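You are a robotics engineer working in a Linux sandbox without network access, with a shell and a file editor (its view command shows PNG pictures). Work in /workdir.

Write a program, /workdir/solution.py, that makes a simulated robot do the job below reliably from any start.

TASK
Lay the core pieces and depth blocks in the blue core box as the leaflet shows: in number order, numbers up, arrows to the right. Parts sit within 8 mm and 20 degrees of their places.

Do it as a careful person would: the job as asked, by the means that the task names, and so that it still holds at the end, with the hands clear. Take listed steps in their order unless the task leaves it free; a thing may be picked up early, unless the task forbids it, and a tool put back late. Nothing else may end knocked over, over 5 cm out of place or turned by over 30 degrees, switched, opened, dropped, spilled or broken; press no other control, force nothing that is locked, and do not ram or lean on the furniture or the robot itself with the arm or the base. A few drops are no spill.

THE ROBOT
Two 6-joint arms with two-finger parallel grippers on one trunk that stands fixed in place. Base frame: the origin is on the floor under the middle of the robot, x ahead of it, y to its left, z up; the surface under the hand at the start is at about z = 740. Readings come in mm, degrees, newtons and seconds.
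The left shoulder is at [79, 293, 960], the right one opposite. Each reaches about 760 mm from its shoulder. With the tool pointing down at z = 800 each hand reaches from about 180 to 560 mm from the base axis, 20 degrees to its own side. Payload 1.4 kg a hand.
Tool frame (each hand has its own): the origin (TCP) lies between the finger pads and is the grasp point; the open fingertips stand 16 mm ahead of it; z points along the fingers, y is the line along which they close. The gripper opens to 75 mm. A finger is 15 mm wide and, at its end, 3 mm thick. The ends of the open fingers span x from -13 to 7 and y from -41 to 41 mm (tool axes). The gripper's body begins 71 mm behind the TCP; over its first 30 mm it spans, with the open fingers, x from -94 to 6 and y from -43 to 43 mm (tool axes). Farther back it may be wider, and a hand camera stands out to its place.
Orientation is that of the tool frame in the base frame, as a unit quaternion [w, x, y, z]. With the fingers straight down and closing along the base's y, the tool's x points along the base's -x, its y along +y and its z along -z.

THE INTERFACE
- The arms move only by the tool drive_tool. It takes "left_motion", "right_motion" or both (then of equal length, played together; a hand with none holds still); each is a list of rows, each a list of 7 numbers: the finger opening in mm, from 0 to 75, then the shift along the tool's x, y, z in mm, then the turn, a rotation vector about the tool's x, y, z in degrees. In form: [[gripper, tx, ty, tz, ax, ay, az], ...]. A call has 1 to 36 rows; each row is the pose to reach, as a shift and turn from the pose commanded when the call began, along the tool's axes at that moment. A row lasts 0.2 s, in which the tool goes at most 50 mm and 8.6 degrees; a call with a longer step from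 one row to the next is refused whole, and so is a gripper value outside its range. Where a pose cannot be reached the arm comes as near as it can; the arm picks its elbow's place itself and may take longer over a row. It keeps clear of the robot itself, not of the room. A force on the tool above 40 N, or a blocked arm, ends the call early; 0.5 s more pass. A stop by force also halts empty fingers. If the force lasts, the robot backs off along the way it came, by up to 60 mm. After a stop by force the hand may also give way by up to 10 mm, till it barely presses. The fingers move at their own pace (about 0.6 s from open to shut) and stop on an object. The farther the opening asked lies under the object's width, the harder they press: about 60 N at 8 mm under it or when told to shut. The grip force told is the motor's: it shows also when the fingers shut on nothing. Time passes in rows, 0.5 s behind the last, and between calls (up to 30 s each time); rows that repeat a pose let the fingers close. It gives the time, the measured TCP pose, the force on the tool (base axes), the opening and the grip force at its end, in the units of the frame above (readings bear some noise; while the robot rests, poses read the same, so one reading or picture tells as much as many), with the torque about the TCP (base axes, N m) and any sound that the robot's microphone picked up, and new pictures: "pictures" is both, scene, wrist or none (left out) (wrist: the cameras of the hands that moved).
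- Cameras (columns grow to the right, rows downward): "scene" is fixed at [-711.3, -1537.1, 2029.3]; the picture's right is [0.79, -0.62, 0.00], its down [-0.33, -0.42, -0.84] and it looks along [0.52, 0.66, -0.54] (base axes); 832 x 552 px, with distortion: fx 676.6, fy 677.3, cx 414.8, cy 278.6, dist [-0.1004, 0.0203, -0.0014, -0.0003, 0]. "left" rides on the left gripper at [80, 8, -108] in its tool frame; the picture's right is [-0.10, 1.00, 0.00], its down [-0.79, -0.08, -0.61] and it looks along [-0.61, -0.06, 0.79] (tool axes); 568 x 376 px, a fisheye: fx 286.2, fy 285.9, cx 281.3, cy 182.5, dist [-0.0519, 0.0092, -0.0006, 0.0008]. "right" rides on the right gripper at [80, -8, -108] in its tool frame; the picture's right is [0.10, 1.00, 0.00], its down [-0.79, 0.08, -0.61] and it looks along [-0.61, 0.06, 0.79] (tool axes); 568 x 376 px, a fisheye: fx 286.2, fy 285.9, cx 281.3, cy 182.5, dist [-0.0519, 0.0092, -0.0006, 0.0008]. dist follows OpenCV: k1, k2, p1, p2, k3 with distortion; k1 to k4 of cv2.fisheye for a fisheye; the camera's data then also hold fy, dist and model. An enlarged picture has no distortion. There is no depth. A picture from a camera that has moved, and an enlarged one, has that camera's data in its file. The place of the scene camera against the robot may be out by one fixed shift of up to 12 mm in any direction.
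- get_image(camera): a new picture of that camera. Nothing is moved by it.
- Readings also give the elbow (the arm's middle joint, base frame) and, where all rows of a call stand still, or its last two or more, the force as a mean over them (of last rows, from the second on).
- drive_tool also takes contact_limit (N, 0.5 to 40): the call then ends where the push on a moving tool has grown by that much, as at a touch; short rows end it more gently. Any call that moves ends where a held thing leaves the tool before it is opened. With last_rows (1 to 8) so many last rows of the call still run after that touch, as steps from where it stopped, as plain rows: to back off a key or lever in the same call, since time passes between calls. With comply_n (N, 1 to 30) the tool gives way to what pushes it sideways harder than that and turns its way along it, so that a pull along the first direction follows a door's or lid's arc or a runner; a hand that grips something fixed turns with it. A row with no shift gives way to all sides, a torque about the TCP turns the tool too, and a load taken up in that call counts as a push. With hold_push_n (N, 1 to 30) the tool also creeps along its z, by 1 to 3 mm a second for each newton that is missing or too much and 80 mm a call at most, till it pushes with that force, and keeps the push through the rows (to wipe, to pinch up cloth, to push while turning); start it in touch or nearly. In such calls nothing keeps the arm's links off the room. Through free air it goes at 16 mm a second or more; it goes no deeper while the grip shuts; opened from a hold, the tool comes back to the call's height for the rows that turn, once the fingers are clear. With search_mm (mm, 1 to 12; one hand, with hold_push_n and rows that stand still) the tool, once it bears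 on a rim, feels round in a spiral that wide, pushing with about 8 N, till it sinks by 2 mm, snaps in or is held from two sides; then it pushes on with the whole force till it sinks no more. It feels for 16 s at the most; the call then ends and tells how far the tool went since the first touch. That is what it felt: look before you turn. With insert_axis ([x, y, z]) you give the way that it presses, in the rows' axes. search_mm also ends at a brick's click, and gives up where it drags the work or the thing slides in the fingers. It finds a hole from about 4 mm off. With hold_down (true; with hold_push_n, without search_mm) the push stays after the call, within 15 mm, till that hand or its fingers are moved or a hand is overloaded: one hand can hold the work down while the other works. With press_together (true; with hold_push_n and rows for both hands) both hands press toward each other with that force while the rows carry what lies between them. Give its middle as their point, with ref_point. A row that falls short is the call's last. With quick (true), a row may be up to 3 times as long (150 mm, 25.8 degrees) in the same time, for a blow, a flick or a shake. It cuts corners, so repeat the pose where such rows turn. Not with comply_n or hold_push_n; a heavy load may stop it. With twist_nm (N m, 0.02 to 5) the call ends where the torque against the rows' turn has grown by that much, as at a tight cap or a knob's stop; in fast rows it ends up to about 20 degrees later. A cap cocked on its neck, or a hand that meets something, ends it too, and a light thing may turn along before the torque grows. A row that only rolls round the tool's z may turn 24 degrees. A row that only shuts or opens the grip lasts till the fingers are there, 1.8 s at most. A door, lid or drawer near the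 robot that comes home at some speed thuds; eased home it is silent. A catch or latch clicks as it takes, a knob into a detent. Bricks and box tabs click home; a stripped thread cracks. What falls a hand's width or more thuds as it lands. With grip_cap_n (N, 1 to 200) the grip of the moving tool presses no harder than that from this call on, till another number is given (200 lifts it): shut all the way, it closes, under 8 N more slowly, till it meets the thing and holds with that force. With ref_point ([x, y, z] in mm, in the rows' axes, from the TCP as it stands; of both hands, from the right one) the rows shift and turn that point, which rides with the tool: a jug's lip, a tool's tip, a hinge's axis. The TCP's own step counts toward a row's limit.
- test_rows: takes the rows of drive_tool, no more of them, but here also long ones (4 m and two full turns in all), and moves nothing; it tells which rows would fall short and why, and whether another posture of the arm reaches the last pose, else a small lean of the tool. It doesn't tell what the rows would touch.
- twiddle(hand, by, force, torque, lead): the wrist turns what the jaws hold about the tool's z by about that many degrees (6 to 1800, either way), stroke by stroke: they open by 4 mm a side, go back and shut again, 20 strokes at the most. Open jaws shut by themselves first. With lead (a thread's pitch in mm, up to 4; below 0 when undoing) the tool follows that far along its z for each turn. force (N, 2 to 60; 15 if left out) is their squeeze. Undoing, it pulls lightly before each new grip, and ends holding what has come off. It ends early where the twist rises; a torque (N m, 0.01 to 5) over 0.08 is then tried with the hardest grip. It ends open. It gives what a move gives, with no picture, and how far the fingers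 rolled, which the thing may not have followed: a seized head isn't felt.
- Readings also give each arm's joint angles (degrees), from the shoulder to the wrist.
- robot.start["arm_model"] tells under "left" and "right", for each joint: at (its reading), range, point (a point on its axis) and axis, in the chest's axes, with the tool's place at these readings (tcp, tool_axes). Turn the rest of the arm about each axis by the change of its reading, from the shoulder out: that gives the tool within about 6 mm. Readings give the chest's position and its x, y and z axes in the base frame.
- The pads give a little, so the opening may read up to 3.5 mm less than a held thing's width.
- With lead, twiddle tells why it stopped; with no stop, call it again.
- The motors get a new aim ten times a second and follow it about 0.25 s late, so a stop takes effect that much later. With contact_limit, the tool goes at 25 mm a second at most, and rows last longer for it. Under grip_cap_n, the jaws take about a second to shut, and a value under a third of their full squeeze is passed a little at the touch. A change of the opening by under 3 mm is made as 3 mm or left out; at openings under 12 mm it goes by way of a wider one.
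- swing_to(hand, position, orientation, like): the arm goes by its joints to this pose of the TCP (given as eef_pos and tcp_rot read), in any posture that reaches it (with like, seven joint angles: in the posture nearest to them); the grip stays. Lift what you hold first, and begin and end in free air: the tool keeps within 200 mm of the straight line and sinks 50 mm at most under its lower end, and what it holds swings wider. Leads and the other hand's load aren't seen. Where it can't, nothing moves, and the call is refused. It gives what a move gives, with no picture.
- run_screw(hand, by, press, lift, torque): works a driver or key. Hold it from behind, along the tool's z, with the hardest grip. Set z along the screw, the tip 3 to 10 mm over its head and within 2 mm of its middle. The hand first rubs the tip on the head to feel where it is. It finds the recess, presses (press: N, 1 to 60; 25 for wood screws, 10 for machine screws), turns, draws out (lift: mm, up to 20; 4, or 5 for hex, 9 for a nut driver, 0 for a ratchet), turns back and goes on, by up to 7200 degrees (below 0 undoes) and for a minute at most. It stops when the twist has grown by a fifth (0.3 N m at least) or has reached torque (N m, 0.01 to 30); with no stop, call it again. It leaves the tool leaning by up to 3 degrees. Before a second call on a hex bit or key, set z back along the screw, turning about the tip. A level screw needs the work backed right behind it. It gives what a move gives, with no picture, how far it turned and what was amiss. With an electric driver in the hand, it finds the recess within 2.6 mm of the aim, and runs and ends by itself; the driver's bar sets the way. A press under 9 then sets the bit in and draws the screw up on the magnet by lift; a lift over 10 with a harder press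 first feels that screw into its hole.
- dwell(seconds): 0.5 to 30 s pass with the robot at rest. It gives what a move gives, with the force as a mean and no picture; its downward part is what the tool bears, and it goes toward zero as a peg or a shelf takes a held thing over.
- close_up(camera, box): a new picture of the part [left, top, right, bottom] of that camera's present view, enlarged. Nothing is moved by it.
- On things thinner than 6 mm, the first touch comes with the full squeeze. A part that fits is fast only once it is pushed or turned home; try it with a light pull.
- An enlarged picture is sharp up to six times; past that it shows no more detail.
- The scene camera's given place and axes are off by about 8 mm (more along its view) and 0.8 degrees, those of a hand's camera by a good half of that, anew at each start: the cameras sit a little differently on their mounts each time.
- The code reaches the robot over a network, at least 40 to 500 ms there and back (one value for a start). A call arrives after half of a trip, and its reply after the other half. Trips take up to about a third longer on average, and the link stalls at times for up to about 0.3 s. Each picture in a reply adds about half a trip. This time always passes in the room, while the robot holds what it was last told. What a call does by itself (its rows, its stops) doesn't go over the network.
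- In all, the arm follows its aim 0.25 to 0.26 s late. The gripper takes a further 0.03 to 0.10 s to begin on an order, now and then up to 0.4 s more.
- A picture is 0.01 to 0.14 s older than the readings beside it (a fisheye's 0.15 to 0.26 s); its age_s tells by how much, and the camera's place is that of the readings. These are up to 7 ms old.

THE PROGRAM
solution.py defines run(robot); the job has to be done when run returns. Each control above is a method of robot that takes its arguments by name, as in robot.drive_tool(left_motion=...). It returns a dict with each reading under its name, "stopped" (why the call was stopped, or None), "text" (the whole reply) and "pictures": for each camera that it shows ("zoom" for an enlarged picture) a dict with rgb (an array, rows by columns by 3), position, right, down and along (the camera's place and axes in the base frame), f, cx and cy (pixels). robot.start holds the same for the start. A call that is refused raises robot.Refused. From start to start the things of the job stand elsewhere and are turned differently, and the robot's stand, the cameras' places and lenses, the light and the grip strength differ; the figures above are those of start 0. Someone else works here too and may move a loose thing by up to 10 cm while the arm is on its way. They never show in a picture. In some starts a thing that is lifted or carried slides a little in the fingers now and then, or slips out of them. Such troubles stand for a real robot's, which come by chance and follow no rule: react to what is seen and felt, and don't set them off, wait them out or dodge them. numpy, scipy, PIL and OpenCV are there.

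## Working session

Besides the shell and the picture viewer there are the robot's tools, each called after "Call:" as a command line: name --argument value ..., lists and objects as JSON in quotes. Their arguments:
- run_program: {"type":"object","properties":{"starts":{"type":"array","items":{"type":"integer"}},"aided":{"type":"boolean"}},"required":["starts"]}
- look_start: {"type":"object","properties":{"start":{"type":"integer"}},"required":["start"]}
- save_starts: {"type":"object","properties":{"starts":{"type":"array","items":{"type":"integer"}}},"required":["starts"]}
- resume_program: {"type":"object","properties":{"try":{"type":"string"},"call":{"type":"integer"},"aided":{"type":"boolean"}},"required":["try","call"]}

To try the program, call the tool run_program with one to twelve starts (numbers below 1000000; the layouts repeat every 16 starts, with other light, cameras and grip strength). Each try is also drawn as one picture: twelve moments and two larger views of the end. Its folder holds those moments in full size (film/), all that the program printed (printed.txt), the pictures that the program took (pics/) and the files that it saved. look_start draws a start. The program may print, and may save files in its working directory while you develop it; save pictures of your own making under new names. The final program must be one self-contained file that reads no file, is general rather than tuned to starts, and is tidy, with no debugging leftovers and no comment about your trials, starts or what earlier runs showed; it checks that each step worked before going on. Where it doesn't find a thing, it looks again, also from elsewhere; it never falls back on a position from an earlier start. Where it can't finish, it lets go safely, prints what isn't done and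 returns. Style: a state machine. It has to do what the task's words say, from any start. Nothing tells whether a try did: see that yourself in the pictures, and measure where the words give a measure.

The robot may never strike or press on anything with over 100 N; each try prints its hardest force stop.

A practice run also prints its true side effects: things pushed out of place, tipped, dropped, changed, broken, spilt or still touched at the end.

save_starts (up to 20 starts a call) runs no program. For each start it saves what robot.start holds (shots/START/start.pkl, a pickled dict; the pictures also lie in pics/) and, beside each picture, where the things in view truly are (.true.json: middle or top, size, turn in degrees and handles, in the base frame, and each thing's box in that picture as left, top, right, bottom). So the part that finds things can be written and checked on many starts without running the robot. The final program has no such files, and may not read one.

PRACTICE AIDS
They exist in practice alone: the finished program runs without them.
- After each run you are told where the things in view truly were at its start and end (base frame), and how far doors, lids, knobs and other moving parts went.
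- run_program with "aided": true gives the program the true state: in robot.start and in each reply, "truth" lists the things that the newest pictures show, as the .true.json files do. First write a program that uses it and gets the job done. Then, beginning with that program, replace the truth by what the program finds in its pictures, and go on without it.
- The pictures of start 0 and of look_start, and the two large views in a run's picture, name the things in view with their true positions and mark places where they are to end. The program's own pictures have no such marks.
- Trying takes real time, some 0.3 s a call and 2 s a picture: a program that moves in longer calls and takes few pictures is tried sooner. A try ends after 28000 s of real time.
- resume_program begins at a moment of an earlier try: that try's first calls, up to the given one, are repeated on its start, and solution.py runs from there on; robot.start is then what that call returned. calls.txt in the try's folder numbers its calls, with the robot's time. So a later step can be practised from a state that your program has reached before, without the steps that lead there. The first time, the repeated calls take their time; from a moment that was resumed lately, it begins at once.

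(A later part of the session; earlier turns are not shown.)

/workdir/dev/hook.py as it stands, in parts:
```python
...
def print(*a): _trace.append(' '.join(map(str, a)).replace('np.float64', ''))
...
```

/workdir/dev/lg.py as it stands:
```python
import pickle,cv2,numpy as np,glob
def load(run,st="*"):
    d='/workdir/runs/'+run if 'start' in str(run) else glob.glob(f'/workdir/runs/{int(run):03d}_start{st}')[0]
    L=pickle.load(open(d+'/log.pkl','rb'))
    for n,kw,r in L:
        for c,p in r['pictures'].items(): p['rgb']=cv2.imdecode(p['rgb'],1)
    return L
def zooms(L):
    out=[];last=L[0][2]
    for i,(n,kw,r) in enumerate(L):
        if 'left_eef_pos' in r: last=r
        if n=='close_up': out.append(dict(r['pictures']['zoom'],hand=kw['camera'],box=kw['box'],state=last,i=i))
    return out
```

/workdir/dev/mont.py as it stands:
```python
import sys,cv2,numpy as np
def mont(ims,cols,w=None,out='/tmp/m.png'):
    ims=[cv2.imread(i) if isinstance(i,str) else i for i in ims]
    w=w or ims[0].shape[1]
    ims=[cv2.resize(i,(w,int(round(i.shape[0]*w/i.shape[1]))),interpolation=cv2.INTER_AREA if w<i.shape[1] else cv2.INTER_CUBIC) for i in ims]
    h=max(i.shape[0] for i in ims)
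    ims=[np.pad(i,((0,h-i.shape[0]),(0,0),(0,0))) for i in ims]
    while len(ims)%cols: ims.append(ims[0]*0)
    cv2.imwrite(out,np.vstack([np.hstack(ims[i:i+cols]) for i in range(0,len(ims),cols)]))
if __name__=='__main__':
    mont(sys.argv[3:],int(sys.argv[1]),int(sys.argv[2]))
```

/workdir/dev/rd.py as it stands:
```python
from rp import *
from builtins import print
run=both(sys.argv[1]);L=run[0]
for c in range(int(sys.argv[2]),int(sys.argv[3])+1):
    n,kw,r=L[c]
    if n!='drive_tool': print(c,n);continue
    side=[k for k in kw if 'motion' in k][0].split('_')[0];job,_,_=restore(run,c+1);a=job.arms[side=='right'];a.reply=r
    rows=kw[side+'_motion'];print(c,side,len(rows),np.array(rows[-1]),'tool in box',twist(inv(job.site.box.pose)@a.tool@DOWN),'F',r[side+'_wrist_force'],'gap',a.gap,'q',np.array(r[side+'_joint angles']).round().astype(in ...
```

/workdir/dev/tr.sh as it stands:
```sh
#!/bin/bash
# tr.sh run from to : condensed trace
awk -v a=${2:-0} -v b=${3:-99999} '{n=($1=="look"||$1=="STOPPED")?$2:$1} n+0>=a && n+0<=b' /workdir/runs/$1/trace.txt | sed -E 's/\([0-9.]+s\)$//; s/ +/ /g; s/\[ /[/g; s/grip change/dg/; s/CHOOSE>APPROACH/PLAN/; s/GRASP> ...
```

View /tmp/m.png

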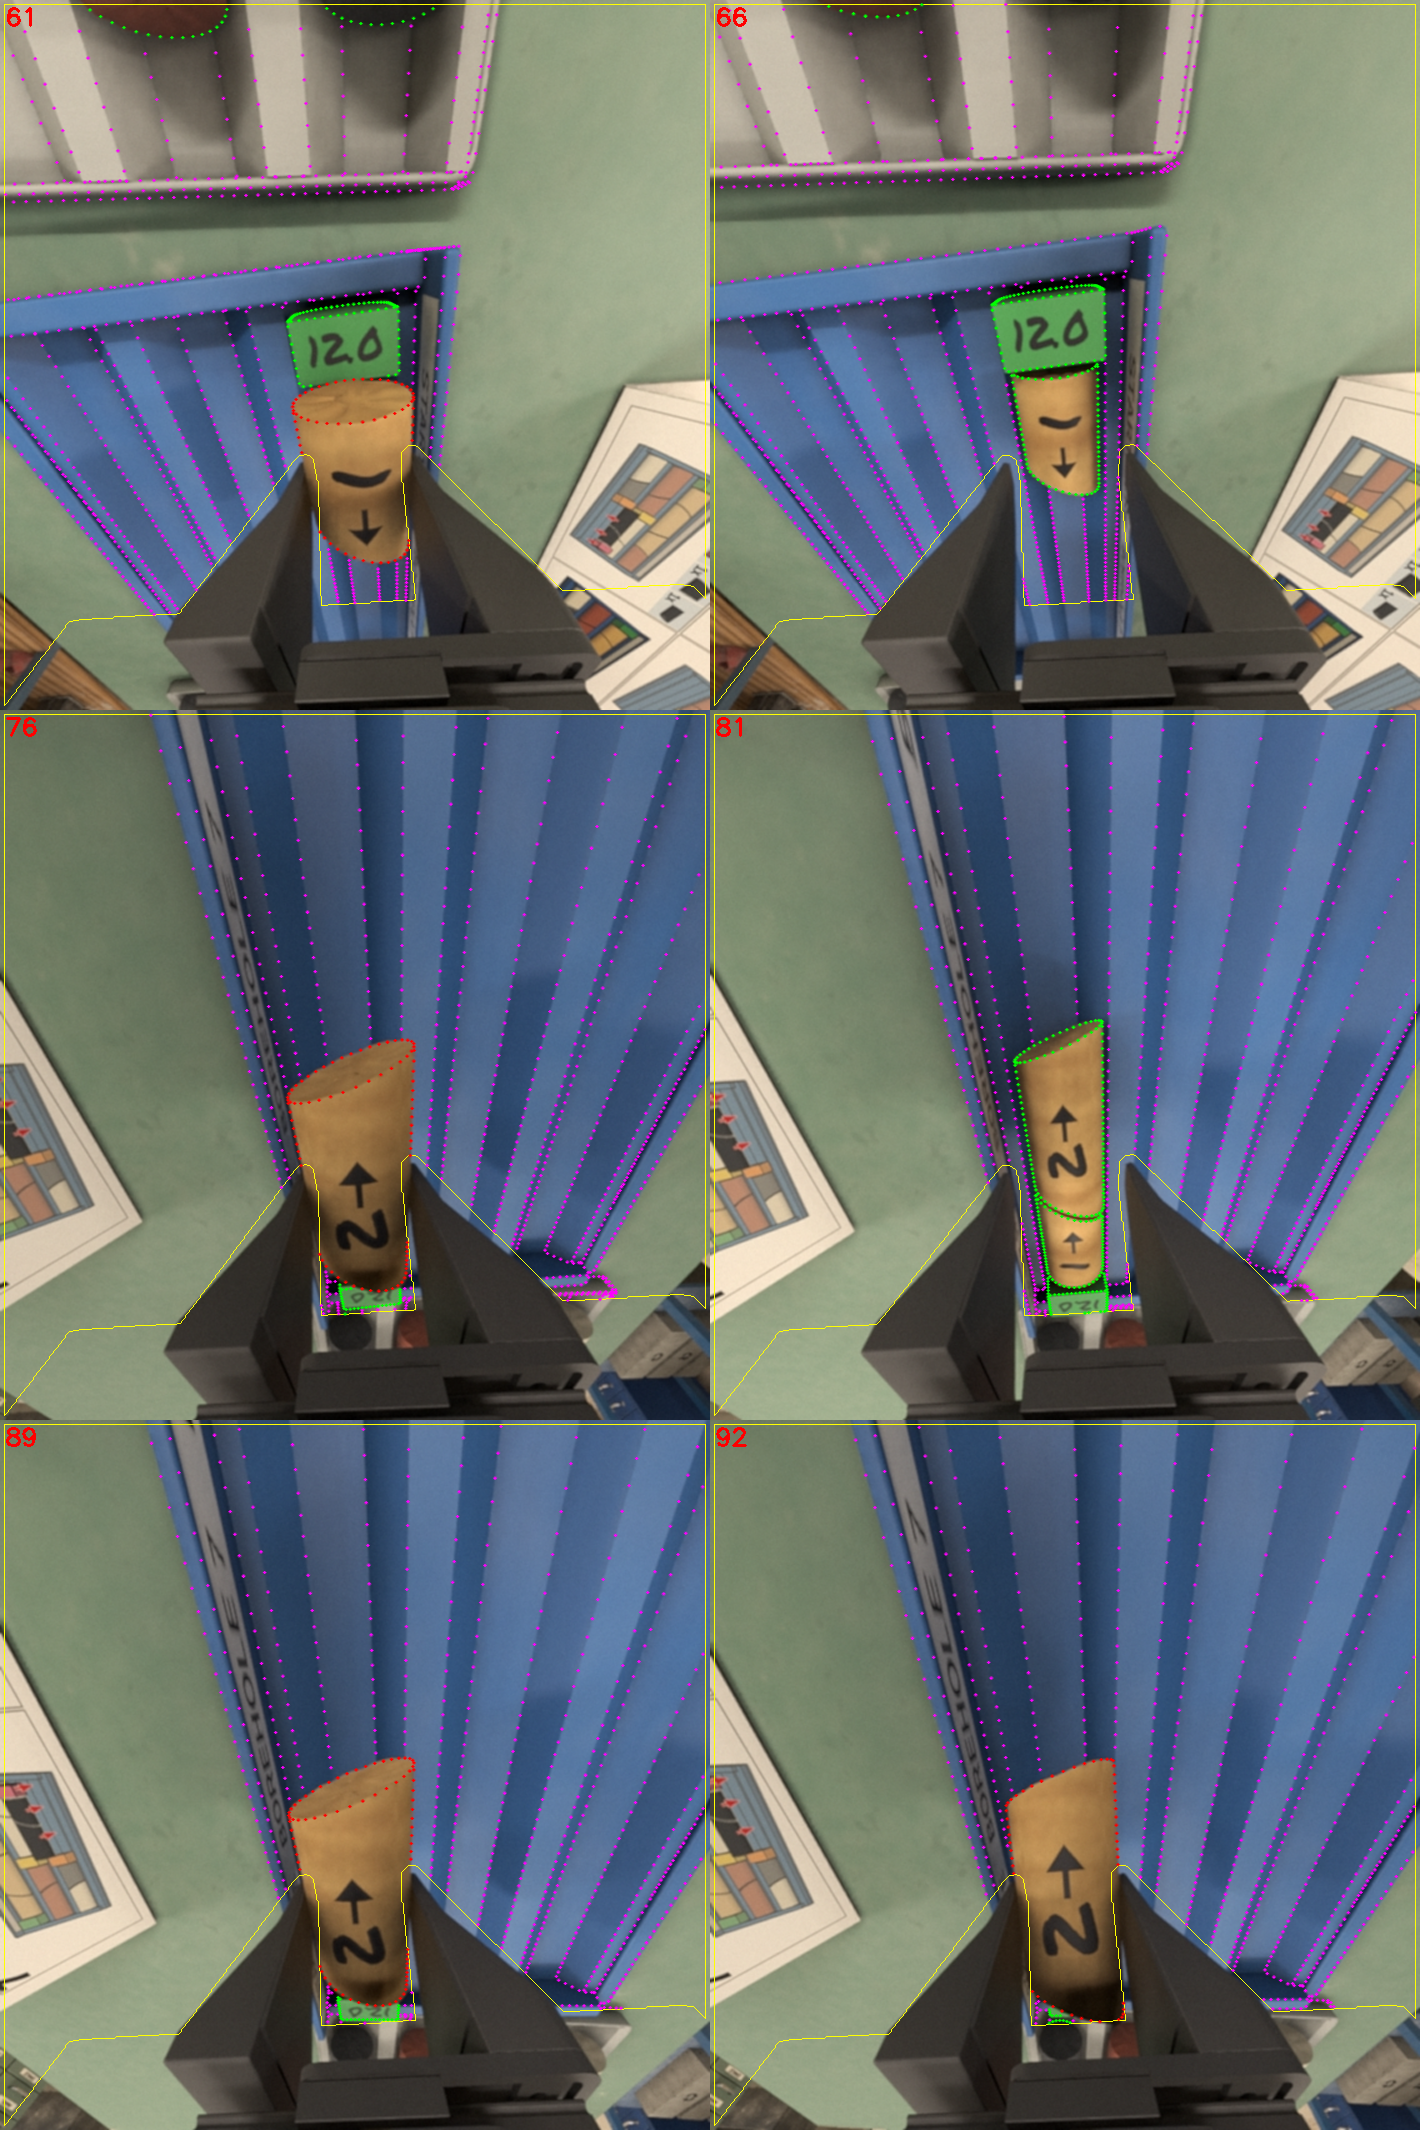

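```bash
cd /workdir; W=170 dev/tr.sh 011_start7 20 2000 | grep -v -E 'GRASP gap|LOWER miss|CARRY gap' | head -100
```

```text
 look 22 right [0.77] [0.3 0.3 0.1] 1.2s 1:[467.5 -285. 765. ] y-90 r0 p-0; 3:[331.5 -401.3 765. ] y-90 r1 p-0; 5:[535.4 -400.9 765.1] y90 r0 p0; 12.4:[399.7 -339.7 766.5
 look 24 right [0.95, 0.86] [0.1 -0.1 0.2] 0.5s 11:[331.2 -285.4 765. ] y90 r-1 p0
24 SURVEY>CHOOSE 
24 PLAN 12.0:[397.2 270.4 765.1] y-90 r-3 p-1 | left cost 0.2 HOME -> [541. 156. 769.]  [-3. -0.] -> [0. -1.]
36 REL 12.0:[541.8 153.8 769.6] y-89 r1 p1 off [1.4 -0.4 0.3 0.6 -0.6 -0.6] 
36 PLAN 1:[468.3 -284.9 765. ] y-90 r0 p-0 | right cost 4.4 relay -> [409. 28. 769.]  [0. -8.] -> [-0. 8.]
 look 40 right [0.83, 0.87] [0.2 0. -0.2] 0.3s 12.4:[400.9 -334.2 766.9] y178 r-4 p1 LOOSE
50 REL 1:[407.5 29.3 769.4] y92 r-0 p-0 off [0.6 1.2 0.1 -0.1 0. 0.4] 
50 PLAN 1:[407.5 29.3 769.4] y92 r-0 p-0 | left cost 0.6 HOME -> [543. 113. 769.]  [-4. -0.] -> [4. 0.]
67 REL 1:[543.6 110. 769.5] y-89 r0 p0 off [0.7 0.2 0.2 0.2 -0. 0.2] 
67 PLAN 2:[534.6 386.1 765. ] y90 r-1 p0 | left cost 1.7 HOME -> [545. 37. 769.]  [-4. 8.] -> [5. -8.]
 look 70 left [0.81] [0.3 0.2 -0.4] 0.3s 2:[534.4 389.1 765.3] y90 r-1 p-0
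81 REL 2:[544.2 34.3 769.5] y-89 r-0 p0 off [-0.6 -0.8 0.2 -0.2 -0.1 -0.1] 
81 PLAN 3:[332.5 -400.3 765. ] y-90 r1 p0 | right cost 1.3 HOME -> [547. -45. 769.]  [4. 8.] -> [3. 8.]
 look 85 right [0.93] [0.2 0. -0.2] 0.3s 12.4:[399.5 -338.1 766.1] y-180 r-0 p0 LOOSE
95 REL 3:[545.9 -44.9 769.4] y-89 r-0 p-0 off [-2.6 -1. 0.1 -0.2 0. 0.1] 
95 PLAN 4:[330.3 388.6 764.9] y-90 r-1 p-0 | left cost 4.9 relay -> [411. -28. 769.]  [-0. 8.] -> [-1. -8.]
109 REL 4:[409.6 -29.3 769.4] y91 r-1 p0 off [-1. 1.1 0.1 -0.7 -0. -0.2] 
109 PLAN 4:[409.6 -29.3 769.4] y91 r-1 p0 | right cost 0.5 HOME -> [549. -121. 769.]  [-4. -0.] -> [5. 0.]
125 REL 4:[548.2 -123.1 769.3] y-89 r-0 p-0 off [-1.2 -0.5 0. -0.4 0. 0.2] 
125 PLAN 5:[536.4 -399.7 765. ] y90 r1 p0 | right cost 3.1 relay -> [410. -1. 769.]  [-0. 0.] -> [1. 0.]
 look 128 right [0.81] [-0.2 -0.2 0.5] 0.3s 5:[536.8 -402.8 765.1] y90 r-1 p0; 12.4:[401. -341.4 765.5] y180 r-0 p-0 LOOSE; 12.9:[400.7 -403.1 765.2] y-90 r-0 p0
139 REL 5:[409.1 -1.4 769.5] y91 r-1 p0 off [-0.6 1.1 0.2 -1. -0. 0.1] 
139 PLAN 5:[409.1 -1.4 769.5] y91 r-1 p0 | left cost 0.2 HOME -> [476. 126. 769.]  [0. -0.] -> [1. 0.]
155 REL 5:[474.5 125.2 769.4] y-89 r0 p-0 off [-0.6 -1.1 0.1 0.1 0. -0.3] 
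155 PLAN 6:[467.3 270.6 765. ] y-90 r-2 p-0 | left cost 0.6 HOME -> [477. 54. 769.]  [0. -8.] -> [3. -8.]
167 REL 6:[475.5 53.6 769.2] y-89 r1 p0 off [-2. -1.7 -0.1 1.2 -0.1 -0.1] 
167 PLAN 12.4:[401. -341.4 765.5] y180 r-0 p-0 LOOSE | right cost 1.8 HOME -> [478. 11. 769.]  [16. 0.] -> [-0. 16.]
 look 171 right [0.8, 0.87] [0. 0.1 0.3] 0.3s 12.4:[400. -338.4 765.4] y180 r0 p1 LOOSE; 12.9:[400.5 -400.1 765.2] y-90 r-0 p-0
185 REL 12.4:[477.9 10.3 769.7] y-89 r-0 p0 off [-1.9 -0.1 0.4 -0.2 -0.2 0.1] 
185 PLAN 7:[398.9 386.9 765.1] y-90 r1 p-0 | left cost 3.3 relay -> [410. 26. 769.]  [-0. -0.] -> [-1. -0.]
199 REL 7:[407.6 25.6 769.3] y-89 r1 p-0 off [0.2 -2.1 -0. 1. 0. 0.1] 
199 PLAN 7:[407.6 25.6 769.3] y-89 r1 p-0 | right cost 0.6 HOME -> [479. -49. 769.]  [-0. 8.] -> [-1. 8.]
 STOPPED 207 stopped in row 5 (right hand): the held thing left the tool; the commanded pose is now the measured one
208 CARRY>CHOOSE 
 look 213 left [0.9, 0.9] [0.1 0.9 0.7] 0.5s 7:[406.9 23.8 769.1] y-89 r1 p-0
213 SEARCH>CHOOSE 
213 PLAN 7:[406.9 23.8 769.1] y-89 r1 p-0 | right cost 0.6 HOME -> [479. -49. 769.]  [-0. 8.] -> [-1. 8.]
227 REL 7:[478.1 -50.2 769.5] y-89 r0 p-0 off [-1.7 -1.2 0.2 0.2 0. 0.1] 
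227 PLAN 8:[468.9 -400.2 765. ] y-90 r-1 p0 | right cost 0.0 HOME -> [481. -129. 769.]  [0. -0.] -> [1. 0.]
242 REL 8:[479.9 -132.5 769.4] y-89 r-0 p-0 off [0. -1. 0.1 -0.1 0. -0.1] 
242 PLAN 12:[534.8 271. 765. ] y-90 r-2 p-0 | left cost 5.5 relay -> [410. -1. 769.]  [-0. -0.] -> [2. 0.]
258 REL 12:[411.3 -0.4 769.3] y-89 r-0 p0 off [-0.4 1.1 -0. -0.2 -0. 0. ] 
258 PLAN 12:[411.3 -0.4 769.3] y-89 r-0 p0 | right cost 2.8 relay -> [400. -269. 765.]  [0. 0.] -> [0. 0.]
275 REL 12:[399.7 -269.8 765.1] y-90 r-0 p-0 off [0.9 -0.9 0.1 -0.1 0.1 -0.1] 
275 PLAN 9:[331.3 270.1 764.9] y90 r-5 p0 | left cost 0.4 HOME -> [407. 130. 769.]  [4. -0.] -> [1. 0.]
289 REL 9:[407. 128.2 769.5] y-89 r0 p0 off [0.1 -0.5 0.2 0.1 -0.1 -0.3] 
289 PLAN 10:[536.8 -284.4 765.1] y-90 r-1 p0 | right cost 1.1 HOME -> [409. 62. 769.]  [-0. 8.] -> [1. 8.]
 STOPPED 296 stopped in row 6 (right hand): the held thing left the tool; the commanded pose is now the measured one
297 CARRY>CHOOSE 
 look 299 right [0.93, 0.91] [-0.1 -0.1 -0.4] 0.6s 10:[536.5 -283.3 765. ] y-90 r-2 p0
299 SEARCH>CHOOSE 
299 PLAN 10:[536.5 -283.3 765. ] y-90 r-2 p0 | right cost 1.0 HOME -> [409. 62. 769.]  [-0. 8.] -> [2. 8.]
313 REL 10:[408.5 60.8 769.4] y-89 r0 p-0 off [-0.9 -0.4 0.1 0.2 0. -0.2] 
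313 PLAN 12.7:[467.1 386.3 765.1] y-90 r0 p0 | left cost 0.0 HOME -> [410. 19. 769.]  [0. 0.] -> [-0. 0.]
 look 329 left [0.94] [-0.6 0. 0. ] 0.5s 5:[473.3 127. 774.4] y-89 r2 p-1 LOOSE
329 REL 12.7:[409.3 18.5 769.4] y-88 r-0 p-0 off [-2.8 -0.5 0.1 -0. 0.1 0.3] 
329 PLAN 5:[473.3 127. 774.4] y-89 r2 p-1 LOOSE | left cost 0.1 HOME -> [475. 126. 769.]  [0. 0.] -> [-2. -1.]
 look 332 left [0.96, 0.82] [-0.7 -0.6 -0. ] 0.5s 5:[474.5 124.9 769.5] y-89 r0 p-0
 STOPPED 338 touch row 5
 STOPPED 343 touch row 4
353 REL 5:[475.9 124.9 769.5] y-89 r-0 p-0 off [-0.5 0.2 0.2 -0.2 0.1 -0.1] 
353 PLAN 11:[332.6 -285.4 765. ] y90 r-1 p0 | right cost 0.0 HOME -> [411. -38. 769.]  [0. -0.] -> [1. 0.]
370 REL 11:[410.3 -39.9 769.4] y-89 r0 p0 off [-1.3 -0.9 0.1 0.1 -0. 0.1] 
370 PLAN 12:[399.9 -269.5 765. ] y-90 r-1 p0 | right cost 0.0 HOME -> [413. -110. 769.]  [-0. 0.] -> [1. 0.]
382 REL 12:[412.1 -111.8 769.4] y-89 r0 p-0 off [-1.3 -0.6 0.1 0. 0.1 0. ] 
382 PLAN 12.9:[401.1 -400.4 765.1] y-90 r0 p-1 | right cost 0.0 HOME -> [414. -152. 769.]  [0. 0.] -> [0. -1.]
 look 394 right [0.91, 0.79] [-0.1 0.4 -0. ] 0.4s 12.9:[413. -156. 769.6] y-88 r1 p1
394 REL 12.9:[413. -156. 769.6] y-88 r1 p1 off [1.5 -0.5 0.3 0.9 -0.6 0.4] 
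404 INSPECT>CHOOSE 
```

```bash
cd /workdir; python - <<'E'
import json,glob
for s in range(16):
    names={}
    for f in glob.glob(f'shots/{s}/pics/*scene*.true.json'):
        d=json.load(open(f))
        L=d if isinstance(d,list) else d.get('things',d)
        if s==0: print(str(L)[:600])
        for t in L:
            n=t.get('name','')
            if 'core piece' in n or 'block' in n or 'tray' in n: continue
            print(s,n,{k:v for k,v in t.items() if k not in('name','box')})
    if s>1: break
E
```

```text
[{'name': 'core box', 'centre': [453.0, -58.0, 770.0], 'size': [359.0, 222.0, 60.0], 'yaw': -87.0, 'tilt': 0, 'foot_top_z': [740.0, 800.0], 'box': [360, 257, 461, 336]}, {'name': 'green depth block', 'centre': [406.0, 217.0, 766.0], 'size': [24.0, 42.0, 44.0], 'yaw': -90.0, 'tilt': 0, 'foot_top_z': [744.0, 788.0], 'box': [334, 255, 342, 270]}, {'name': 'sandstone core piece', 'centre': [474.0, -342.0, 765.0], 'size': [71.0, 42.0, 42.0], 'yaw': -90.0, 'tilt': 0, 'foot_top_z': [744.0, 786.0], 'box': [448, 319, 474, 340]}, {'name': 'sandstone core piece', 'centre': [542.0, 331.0, 765.0], 'size': 
0 core box {'centre': [453.0, -58.0, 770.0], 'size': [359.0, 222.0, 60.0], 'yaw': -87.0, 'tilt': 0, 'foot_top_z': [740.0, 800.0]}
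1 core box {'centre': [391.0, -50.0, 770.0], 'size': [359.0, 222.0, 60.0], 'yaw': -91.0, 'tilt': 0, 'foot_top_z': [740.0, 800.0]}
2 core box {'centre': [466.0, 94.0, 770.0], 'size': [359.0, 222.0, 60.0], 'yaw': -86.0, 'tilt': 0, 'foot_top_z': [740.0, 800.0]}
```

```bash
cd /workdir; W=150 dev/tr.sh 011_start6 304 2000 | grep -E 'REL|PLAN|slipped|left the tool|SEARCH|BOX' | head -70; ls shots/6/pics runs/011_start6 runs/011_start6/film
```

```text
307 PLAN 4:[590.4 -90.4 771.7] y-89 r0 p-2 LOOSE | right cost 9.1 relay -> [528. -234. 765.]  [8. 8.] -> [8. 6.]
 look 313 right [0.43, 0.75] [0. 0. 0.6] 0.9s BOX MOVED [-10.2 -0.6 0. 0. 0. 0.1] 12.0:[552.6 187.6 769.3] y-88 r1 p0; 1:[553.4 143.3 769.4] y-89 r-0 
313 SEARCH>CHOOSE 
313 PLAN 4:[580.6 -90.6 769.8] y-88 r-1 p-3 LOOSE | right cost 7.0 relay -> [519. -266. 765.]  [8. 8.] -> [9. 5.]
318 PLAN 4:[579.7 -89.8 769.9] y-89 r-0 p-0 LOOSE | right cost 6.8 relay -> [518. -267. 765.]  [4. 16.] -> [4. 16.]
 look 339 left [0.93] [0.2 0.5 0.7] 0.7s BOX MOVED [24.2 -1.2 0. 0. 0. -0.3] 12.0:[577.5 185.5 769.3] y-88 r1 p0; 1:[578.1 141.3 769.4] y-89 r-0 p0; 2
339 SEARCH>CHOOSE 
339 PLAN 5:[586. -358.1 765. ] y90 r2 p-0 | right cost 4.5 relay -> [442. 4. 769.]  [4. -0.] -> [6. 0.]
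354 REL 5:[443.1 4.3 769.4] y90 r-1 p0 off [-0.3 -1.2 0.1 -1.4 -0.1 -0.2] 
354 PLAN 2:[577.4 69. 769.2] y-90 r4 p-0 | left cost 6.5 HOME -> [578. 66. 769.]  [12. -8.] -> [8. -8.]
369 REL 2:[577.4 66.9 769.4] y-90 r-0 p0 off [-3.6 -0.5 0.1 -0.1 -0. -0.5] 
369 PLAN 5:[443.6 3.5 769.3] y90 r-8 p0 | left cost 0.8 HOME -> [510. 157. 769.]  [8. -0.] -> [-0. 0.]
372 PLAN 4:[576.2 -87.6 773.4] y-89 r1 p0 LOOSE | right cost 2.4 HOME -> [579. -91. 769.]  [8. 8.] -> [7. 8.]
380 PLAN 5:[444.4 3.3 769.2] y90 r-5 p-0 | left cost 0.7 HOME -> [510. 157. 769.]  [4. -0.] -> [1. -0.]
397 REL 5:[510. 155.4 769.5] y-90 r-0 p-0 off [0.5 -0.2 0.2 -0.1 0. 0.2] 
397 PLAN 4:[576.2 -86.4 774.5] y-89 r-0 p-0 LOOSE | right cost 2.7 HOME -> [579. -91. 769.]  [8. 8.] -> [8. 8.]
402 PLAN 6:[520.3 312.5 765. ] y-90 r-1 p-0 | left cost 0.0 HOME -> [510. 85. 769.]  [-0. 0.] -> [1. -0.]
418 REL 6:[509.1 82.4 769.3] y-90 r1 p-0 off [0.5 -1.5 -0. 0.7 0. -0. ] 
418 PLAN 12.4:[459.7 -240. 768.3] y-90 r0 p-1 LOOSE | right cost 4.9 relay -> [443. -65. 769.]  [0. 0.] -> [0. -1.]
422 PLAN 12.4:[450.3 -242.1 765.2] y-90 r-1 p-0 | right cost 4.9 relay -> [443. -64. 769.]  [-1. -0.] -> [0. -0.]
437 REL 12.4:[444.3 -67.6 773.5] y-90 r-0 p-0 LOOSE off [3.3 1. 4.2 -0.2 0.5 -0.1] 
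437 PLAN 12.4:[444.3 -67.6 773.5] y-90 r-0 p-0 LOOSE | left cost 2.3 HOME -> [511. 43. 769.]  [-0. -23.] -> [0. -24.]
453 REL 12.4:[510.7 40.1 769.5] y-90 r-0 p1 off [-0.2 -0.1 0.2 -0.3 -1.4 0.1] 
453 PLAN 7:[453.2 428.9 765.1] y-90 r1 p0 | left cost 2.2 HOME -> [511. -17. 769.]  [-0. -16.] -> [-0. -16.]
467 REL 7:[510.7 -19.4 769.5] y-90 r0 p-0 off [-0.9 -0.3 0.2 0.4 0. -0.1] 
467 PLAN 8:[517.7 -358.2 765. ] y-90 r-1 p-0 | right cost 0.2 HOME -> [511. -98. 769.]  [-0. -0.] -> [1. -0.]
471 PLAN 8:[520.6 -328. 766.1] y-90 r-1 p-0 LOOSE | right cost 0.3 HOME -> [511. -98. 769.]  [0. -0.] -> [1. -0.]
483 REL 8:[512.2 -101.9 769.4] y-90 r-1 p0 off [0.9 1.2 0.1 -1.5 -0. -0.3] 
483 PLAN 10:[585.5 -242.1 765. ] y-90 r0 p-0 | right cost 7.5 relay -> [518. -245. 765.]  [4. -0.] -> [4. -0.]
495 REL 10:[518.1 -244.9 764.9] y-90 r0 p0 off [-0.3 0.5 -0.1 0. -0. -0. ] 
495 PLAN 12:[588.4 311.6 764.9] y-90 r-1 p0 | left cost 8.7 relay -> [443. 2. 769.]  [8. -0.] -> [9. 0.]
 STOPPED 503 stopped in row 7 (left hand): the held thing left the tool; the commanded pose is now the measured one
506 SEARCH>CHOOSE 
506 PLAN 12:[586.9 291.9 763.3] y-90 r69 p-0 | left cost 17.2 relay -> [443. -58. 775.]  [8. -0.] -> [34. 0.]
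524 REL 12:[443.6 -56. 769.2] y90 r44 p-0 off [2.2 -3. -5.3 20.3 0. -0.1] 
524 PLAN 2:[570.1 67. 776.6] y-89 r-1 p-1 LOOSE | left cost 3.5 HOME -> [578. 66. 769.]  [8. -8.] -> [9. -9.]
527 PLAN 12:[443.9 -56.2 768.4] y90 r45 p-0 | right cost 8.0 relay -> [450. -226. 771.]  [-4. -0.] -> [27. -0.]
542 REL 12:[450.9 -227.6 764.7] y90 r22 p0 off [-1.2 -2.5 -5.9 9.8 -0.1 -0. ] 
542 PLAN 12:[450.9 -227.6 764.7] y90 r22 p0 | right cost 4.5 relay -> [450. -226. 771.]  [-4. 0.] -> [18. -0.]
 STOPPED 547 stopped in row 5 (right hand): the held thing left the tool; the commanded pose is now the measured one
550 SEARCH>CHOOSE 
550 PLAN 9:[384.2 312.8 765. ] y90 r1 p-0 | left cost 0.0 HOME -> [442. 162. 769.]  [0. -0.] -> [-1. -0.]
565 REL 9:[441.6 160.2 769.5] y-90 r0 p0 off [0.2 -0.2 0.2 0.1 -0. -0. ] 
565 PLAN 10:[518.2 -245.4 765.1] y-90 r0 p-0 | right cost 3.0 HOME -> [442. 95. 769.]  [0. 23.] -> [-0. 23.]
580 REL 10:[444.4 91.7 769.2] y-90 r-1 p0 off [0.5 2.1 -0.1 -1.5 -0. -0.2] 
580 PLAN 12.7:[521.2 427.4 765. ] y-91 r1 p1 | left cost 0.1 HOME -> [442. 51. 769.]  [0. -0.] -> [-0. 1.]
596 REL 12.7:[441.8 49.3 769.4] y-90 r-1 p-1 off [-1.4 -0.6 0.1 -0.6 0.9 0. ] 
596 PLAN 11:[381. -242.8 764.8] y90 r2 p0 | right cost 0.7 HOME -> [443. -6. 769.]  [-0. -8.] -> [-2. 8.]
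613 REL 11:[443.2 -7.8 769.6] y-90 r1 p-0 off [-1.1 0.7 0.3 0.5 0. 0.2] 
613 PLAN 12:[447.6 -226.9 765.5] y90 r23 p-0 | right cost 2.6 HOME -> [443. -78. 769.]  [-12. 0.] -> [-7. -0.]
629 REL 12:[441.4 -78.5 769.6] y-89 r-11 p-0 off [-2.4 -1.1 0.3 -11.2 0. 0.3] 
629 PLAN 4:[576.7 -94.6 775.7] y-90 r1 p0 LOOSE | right cost 2.2 HOME -> [579. -92. 769.]  [8. 8.] -> [7. 8.]
 look 631 right [0.54, 0.46] [-0.3 -0. -0.3] 9.3s BOX MOVED [13.9 4.4 0. 0. 0. -0. ] 12.0:[592.6 190.2 769.6] y-90 r1 p-1; 1:[592.1 146.8 769.4] y-89 
 look 633 right [0.82, 0.76] [-0.3 0. -2.7] 1.1s BOX MOVED [-4.7 -1. 0. 0. 0. 0.1] 12.0:[587.7 189.3 769.6] y-90 r1 p-1; 1:[587.3 145.9 769.4] y-89 r-
633 SEARCH>CHOOSE 
633 PLAN 4:[582.7 -93.1 774.6] y-91 r-2 p-1 LOOSE | right cost 3.4 HOME -> [588. -88. 769.]  [8. 8.] -> [10. 7.]
 look 635 right [0.84, 0.77] [1.2 -0. -2.1] 0.9s BOX MOVED [4.5 0.4 0. 0. 0. -0.5] 12.0:[593.7 189. 769.6] y-91 r1 p-1; 1:[592.9 145.6 769.4] y-89 r-1
635 PLAN 12.9:[458.9 -353.7 765. ] y-91 r-1 p-0 | right cost 0.0 HOME -> [455. -116. 769.]  [-1. 0.] -> [-0. -0.]
 look 639 right [0.79, 0.48] [-0.8 0. 2.2] 1.1s BOX MOVED [-10.2 -2.8 0. 0. 0. 0.7] 12.0:[581.3 186.4 769.6] y-90 r1 p-1; 1:[581. 143.1 769.4] y-89 r-
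 look 643 right [0.85, 0.78] [-0. -0. -3.1] 1.0s BOX MOVED [6.5 2.3 0. 0. 0. -0.2] 12.0:[588.4 188.4 769.6] y-90 r1 p-1; 1:[587.9 145.1 769.4] y-89 r-
 look 649 right [0.62, 0.64] [-0.1 -0. -1.9] 0.9s BOX MOVED [4.3 1.7 0. 0. 0. 0.2] 12.0:[590.6 190. 769.6] y-90 r1 p-1; 1:[590.2 146.6 769.4] y-89 r-1
 look 651 right [0.81, 0.76] [-0.1 0. -0.7] 1.0s BOX MOVED [-4.3 -1.5 0. 0. 0. -0.2] 12.0:[586.8 188.2 769.6] y-90 r1 p-1; 1:[586.3 144.9 769.4] y-89 
 look 657 right [0.83, 0.44, 0.78] [0. 0. -0.2] 2.6s BOX MOVED [-3.7 -3.1 0. 0. 0. -0.1] 12.0:[584.1 187.7 769.6] y-90 r1 p-1; 1:[583.7 144.4 769.4] y
667 SEARCH>CHOOSE 
667 PLAN 4:[582.4 -91.2 769.4] y-89 r-24 p-0 | right cost 12.8 HOME -> [583. -89. 769.]  [4. 16.] -> [18. 16.]
670 PLAN 6:[509.1 73.5 767.3] y-89 r4 p1 LOOSE | left cost 1.0 HOME -> [513. 87. 769.]  [0. -8.] -> [-4. -7.]
 look 675 left [0.97] [0. 0. 0.2] 0.8s BOX MOVED [-3.1 -3. 0. 0. 0. -0.2] 12.0:[578.5 184.5 769.6] y-90 r1 p-1; 1:[578. 141.1 769.4] y-89 r-1 p0; 2:[5
687 REL 6:[511.2 82.5 769.4] y-90 r1 p-0 off [-0.6 1. 0.1 0.7 0.1 -0.2] 
687 PLAN 7:[510.4 -9.6 770.1] y-90 r112 p0 | right cost 22.9 relay -> [521. -239. 771.]  [12. 8.] -> [26. -8.]
709 REL 7:[522.8 -240.8 766.3] y90 r77 p0 LOOSE off [-0.9 -5.3 1.2 5.5 0.1 0.1] 
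runs/011_start6:
calls.txt
film
film.png
log.pkl
notes.pkl
pics
printed.txt
solution.py
trace.txt

runs/011_start6/film:
00_0s.png
01_65s.png
02_124s.png
03_200s.png
04_334s.png
05_535s.png
06_880s.png
07_1090s.png
08_1346s.png
09_1685s.png
10_2090s.png
11_2491s.png

shots/6/pics:
000_left.json
000_left.png
000_left.true.json
000_right.json
000_right.png
000_right.true.json
000_scene.json
000_scene.png
000_scene.true.json
```

```bash
cd /workdir; python - <<'E'
import cv2,glob,numpy as np
ims=[]
for s in (6,2,7,8):
    im=cv2.imread(glob.glob(f'shots/{s}/pics/*scene.png')[0]); ims.append(cv2.resize(im[130:400,230:590],None,fx=2,fy=2,interpolation=cv2.INTER_CUBIC))
cv2.imwrite('/tmp/m.png',np.vstack([np.hstack(ims[:2]),np.hstack(ims[2:])]))
E
```

```text
(no output)
```

View /tmp/m.png

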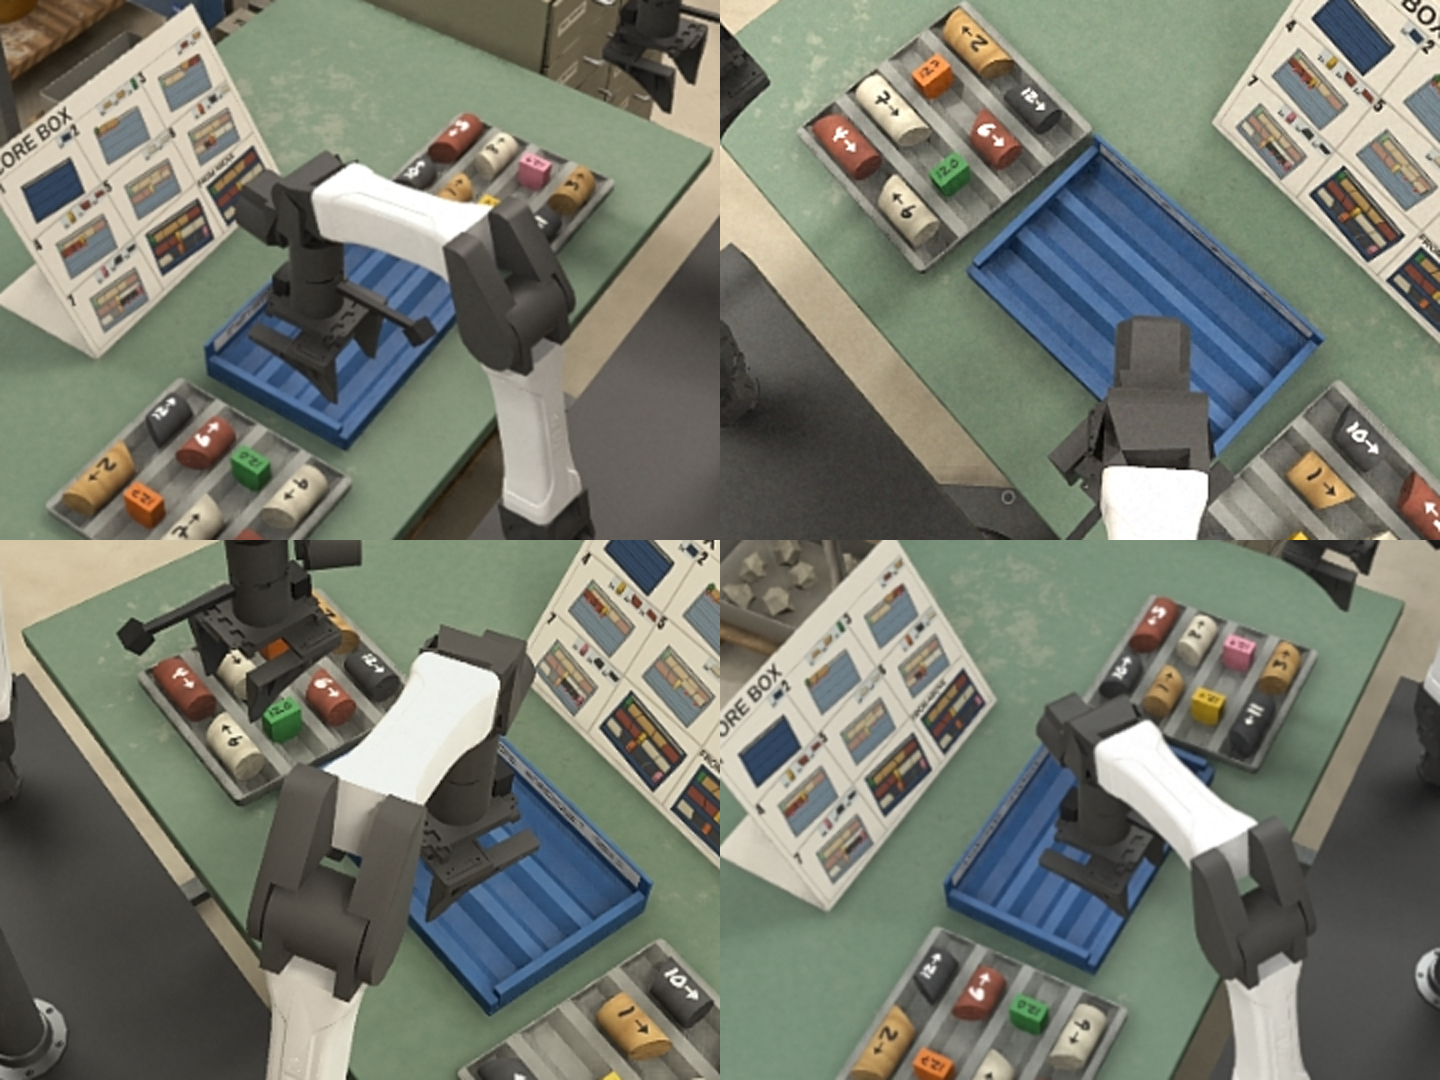

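```bash
cd /workdir/dev; python rp.py 011_start6 147 203 313 631 639 657 | cut -c1-120; python rd.py 011_start6 629 631; cat dv.py
```

```text
147 [0.95] 0.7s 2:[574.7  66.  769.5] y-90 r-6 p-0; 3:[571.  -20.2 815.3] y-89 r2 p1 LOOSE
203 [0.82, 0.87] 0.7s 12.0:[572.8 186.1 769.2] y-88 r0 p0; 2:[451.9 310.2 815.6] y-90 r-1 p-0 LOOSE; 6:[518.9 312.2 765.
313 [0.43, 0.75] 1.0s 4:[580.6 -90.6 769.8] y-88 r-1 p-3 LOOSE; 10:[ 586.3 -240.9  765. ] y-90 r0 p0
631 [0.54, 0.46] 10.7s 4:[591.1 -92.3 769.2] y-90 r1 p-0; 8:[523.9 -98.9 769.4] y-90 r-13 p-0; 11:[453.8 -34.9 799.7] y9
639 [0.79, 0.48] 1.0s 3:[580.2 -17.8 769. ] y-90 r1 p-0; 4:[581.1 -92.8 769.2] y-89 r-2 p0; 8:[ 515.  -103.   769.3] y-9
657 [0.83, 0.44, 0.78] 2.6s 3:[585.  -14.1 769.5] y-90 r1 p-0; 4:[585.7 -91.  769.8] y-88 r-18 p-2 LOOSE; 6:[514.2  82.9
629 close_up
630 right 36 [  56.    20.6 -133.3  -42.8  -12.8  -26.5  176.9] tool in box [105.2   7.   81.    8.4  -1.  117. ] F [2.0, 1.2, -2.2] gap 55.8 q [26 72  0 25 73 85  0] stopped in row 17  
631 close_up
import sys;sys.path.insert(0,'/workdir')
from solution import *
from builtins import print
import pickle,time,json,glob
from mont import mont
from lg import load,zooms
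np.set_printoptions(suppress=True,precision=1,linewidth=200)
def draw(view,bodies,k=2,txt=''):
    im=cv2.resize(view.rgb[...,::-1],None,fx=k,fy=k,interpolation=cv2.INTER_CUBIC)
    m=cv2.resize(view.free,None,fx=k,fy=k);cv2.drawContours(im,cv2.findContours((m>.5).astype(np.uint8),cv2.RETR_LIST,cv2.CHAIN_APPROX_SIMPLE)[0],-1,(0,255,255))
    bodies=[b for b in bodies if b.pose is not None]
    for b in bodies:
        P,D=view.edges(b,b.pose,[o for o in bodies if o is not b or isinstance(b,Holder)])
        for u in (view.project(P)+.5)*k-.5: cv2.circle(im,tuple((u*8).round().astype(int).tolist()),8,(255,0,255) if isinstance(b,Holder) else (0,255,0) if b.holder else (0,0,255),-1,cv2.LINE_AA,3)
    cv2.putText(im,txt,(5,25),0,.8,(0,0,255),2)
    return im
def yaw(T): return np.degrees(np.arctan2(T[1,0],T[0,0]))
def desc(p):
    if p.pose is None: return p.mark+':?'
    T=p.pose;return '%s:%s y%.0f r%.0f p%.0f%s'%(p.mark,T[:3,3].round(1),yaw(T),np.degrees(np.arctan2(T[2,1],T[2,2])),np.degrees(np.arcsin(T[2,0])),'' if p.holder else ' LOOSE')
```

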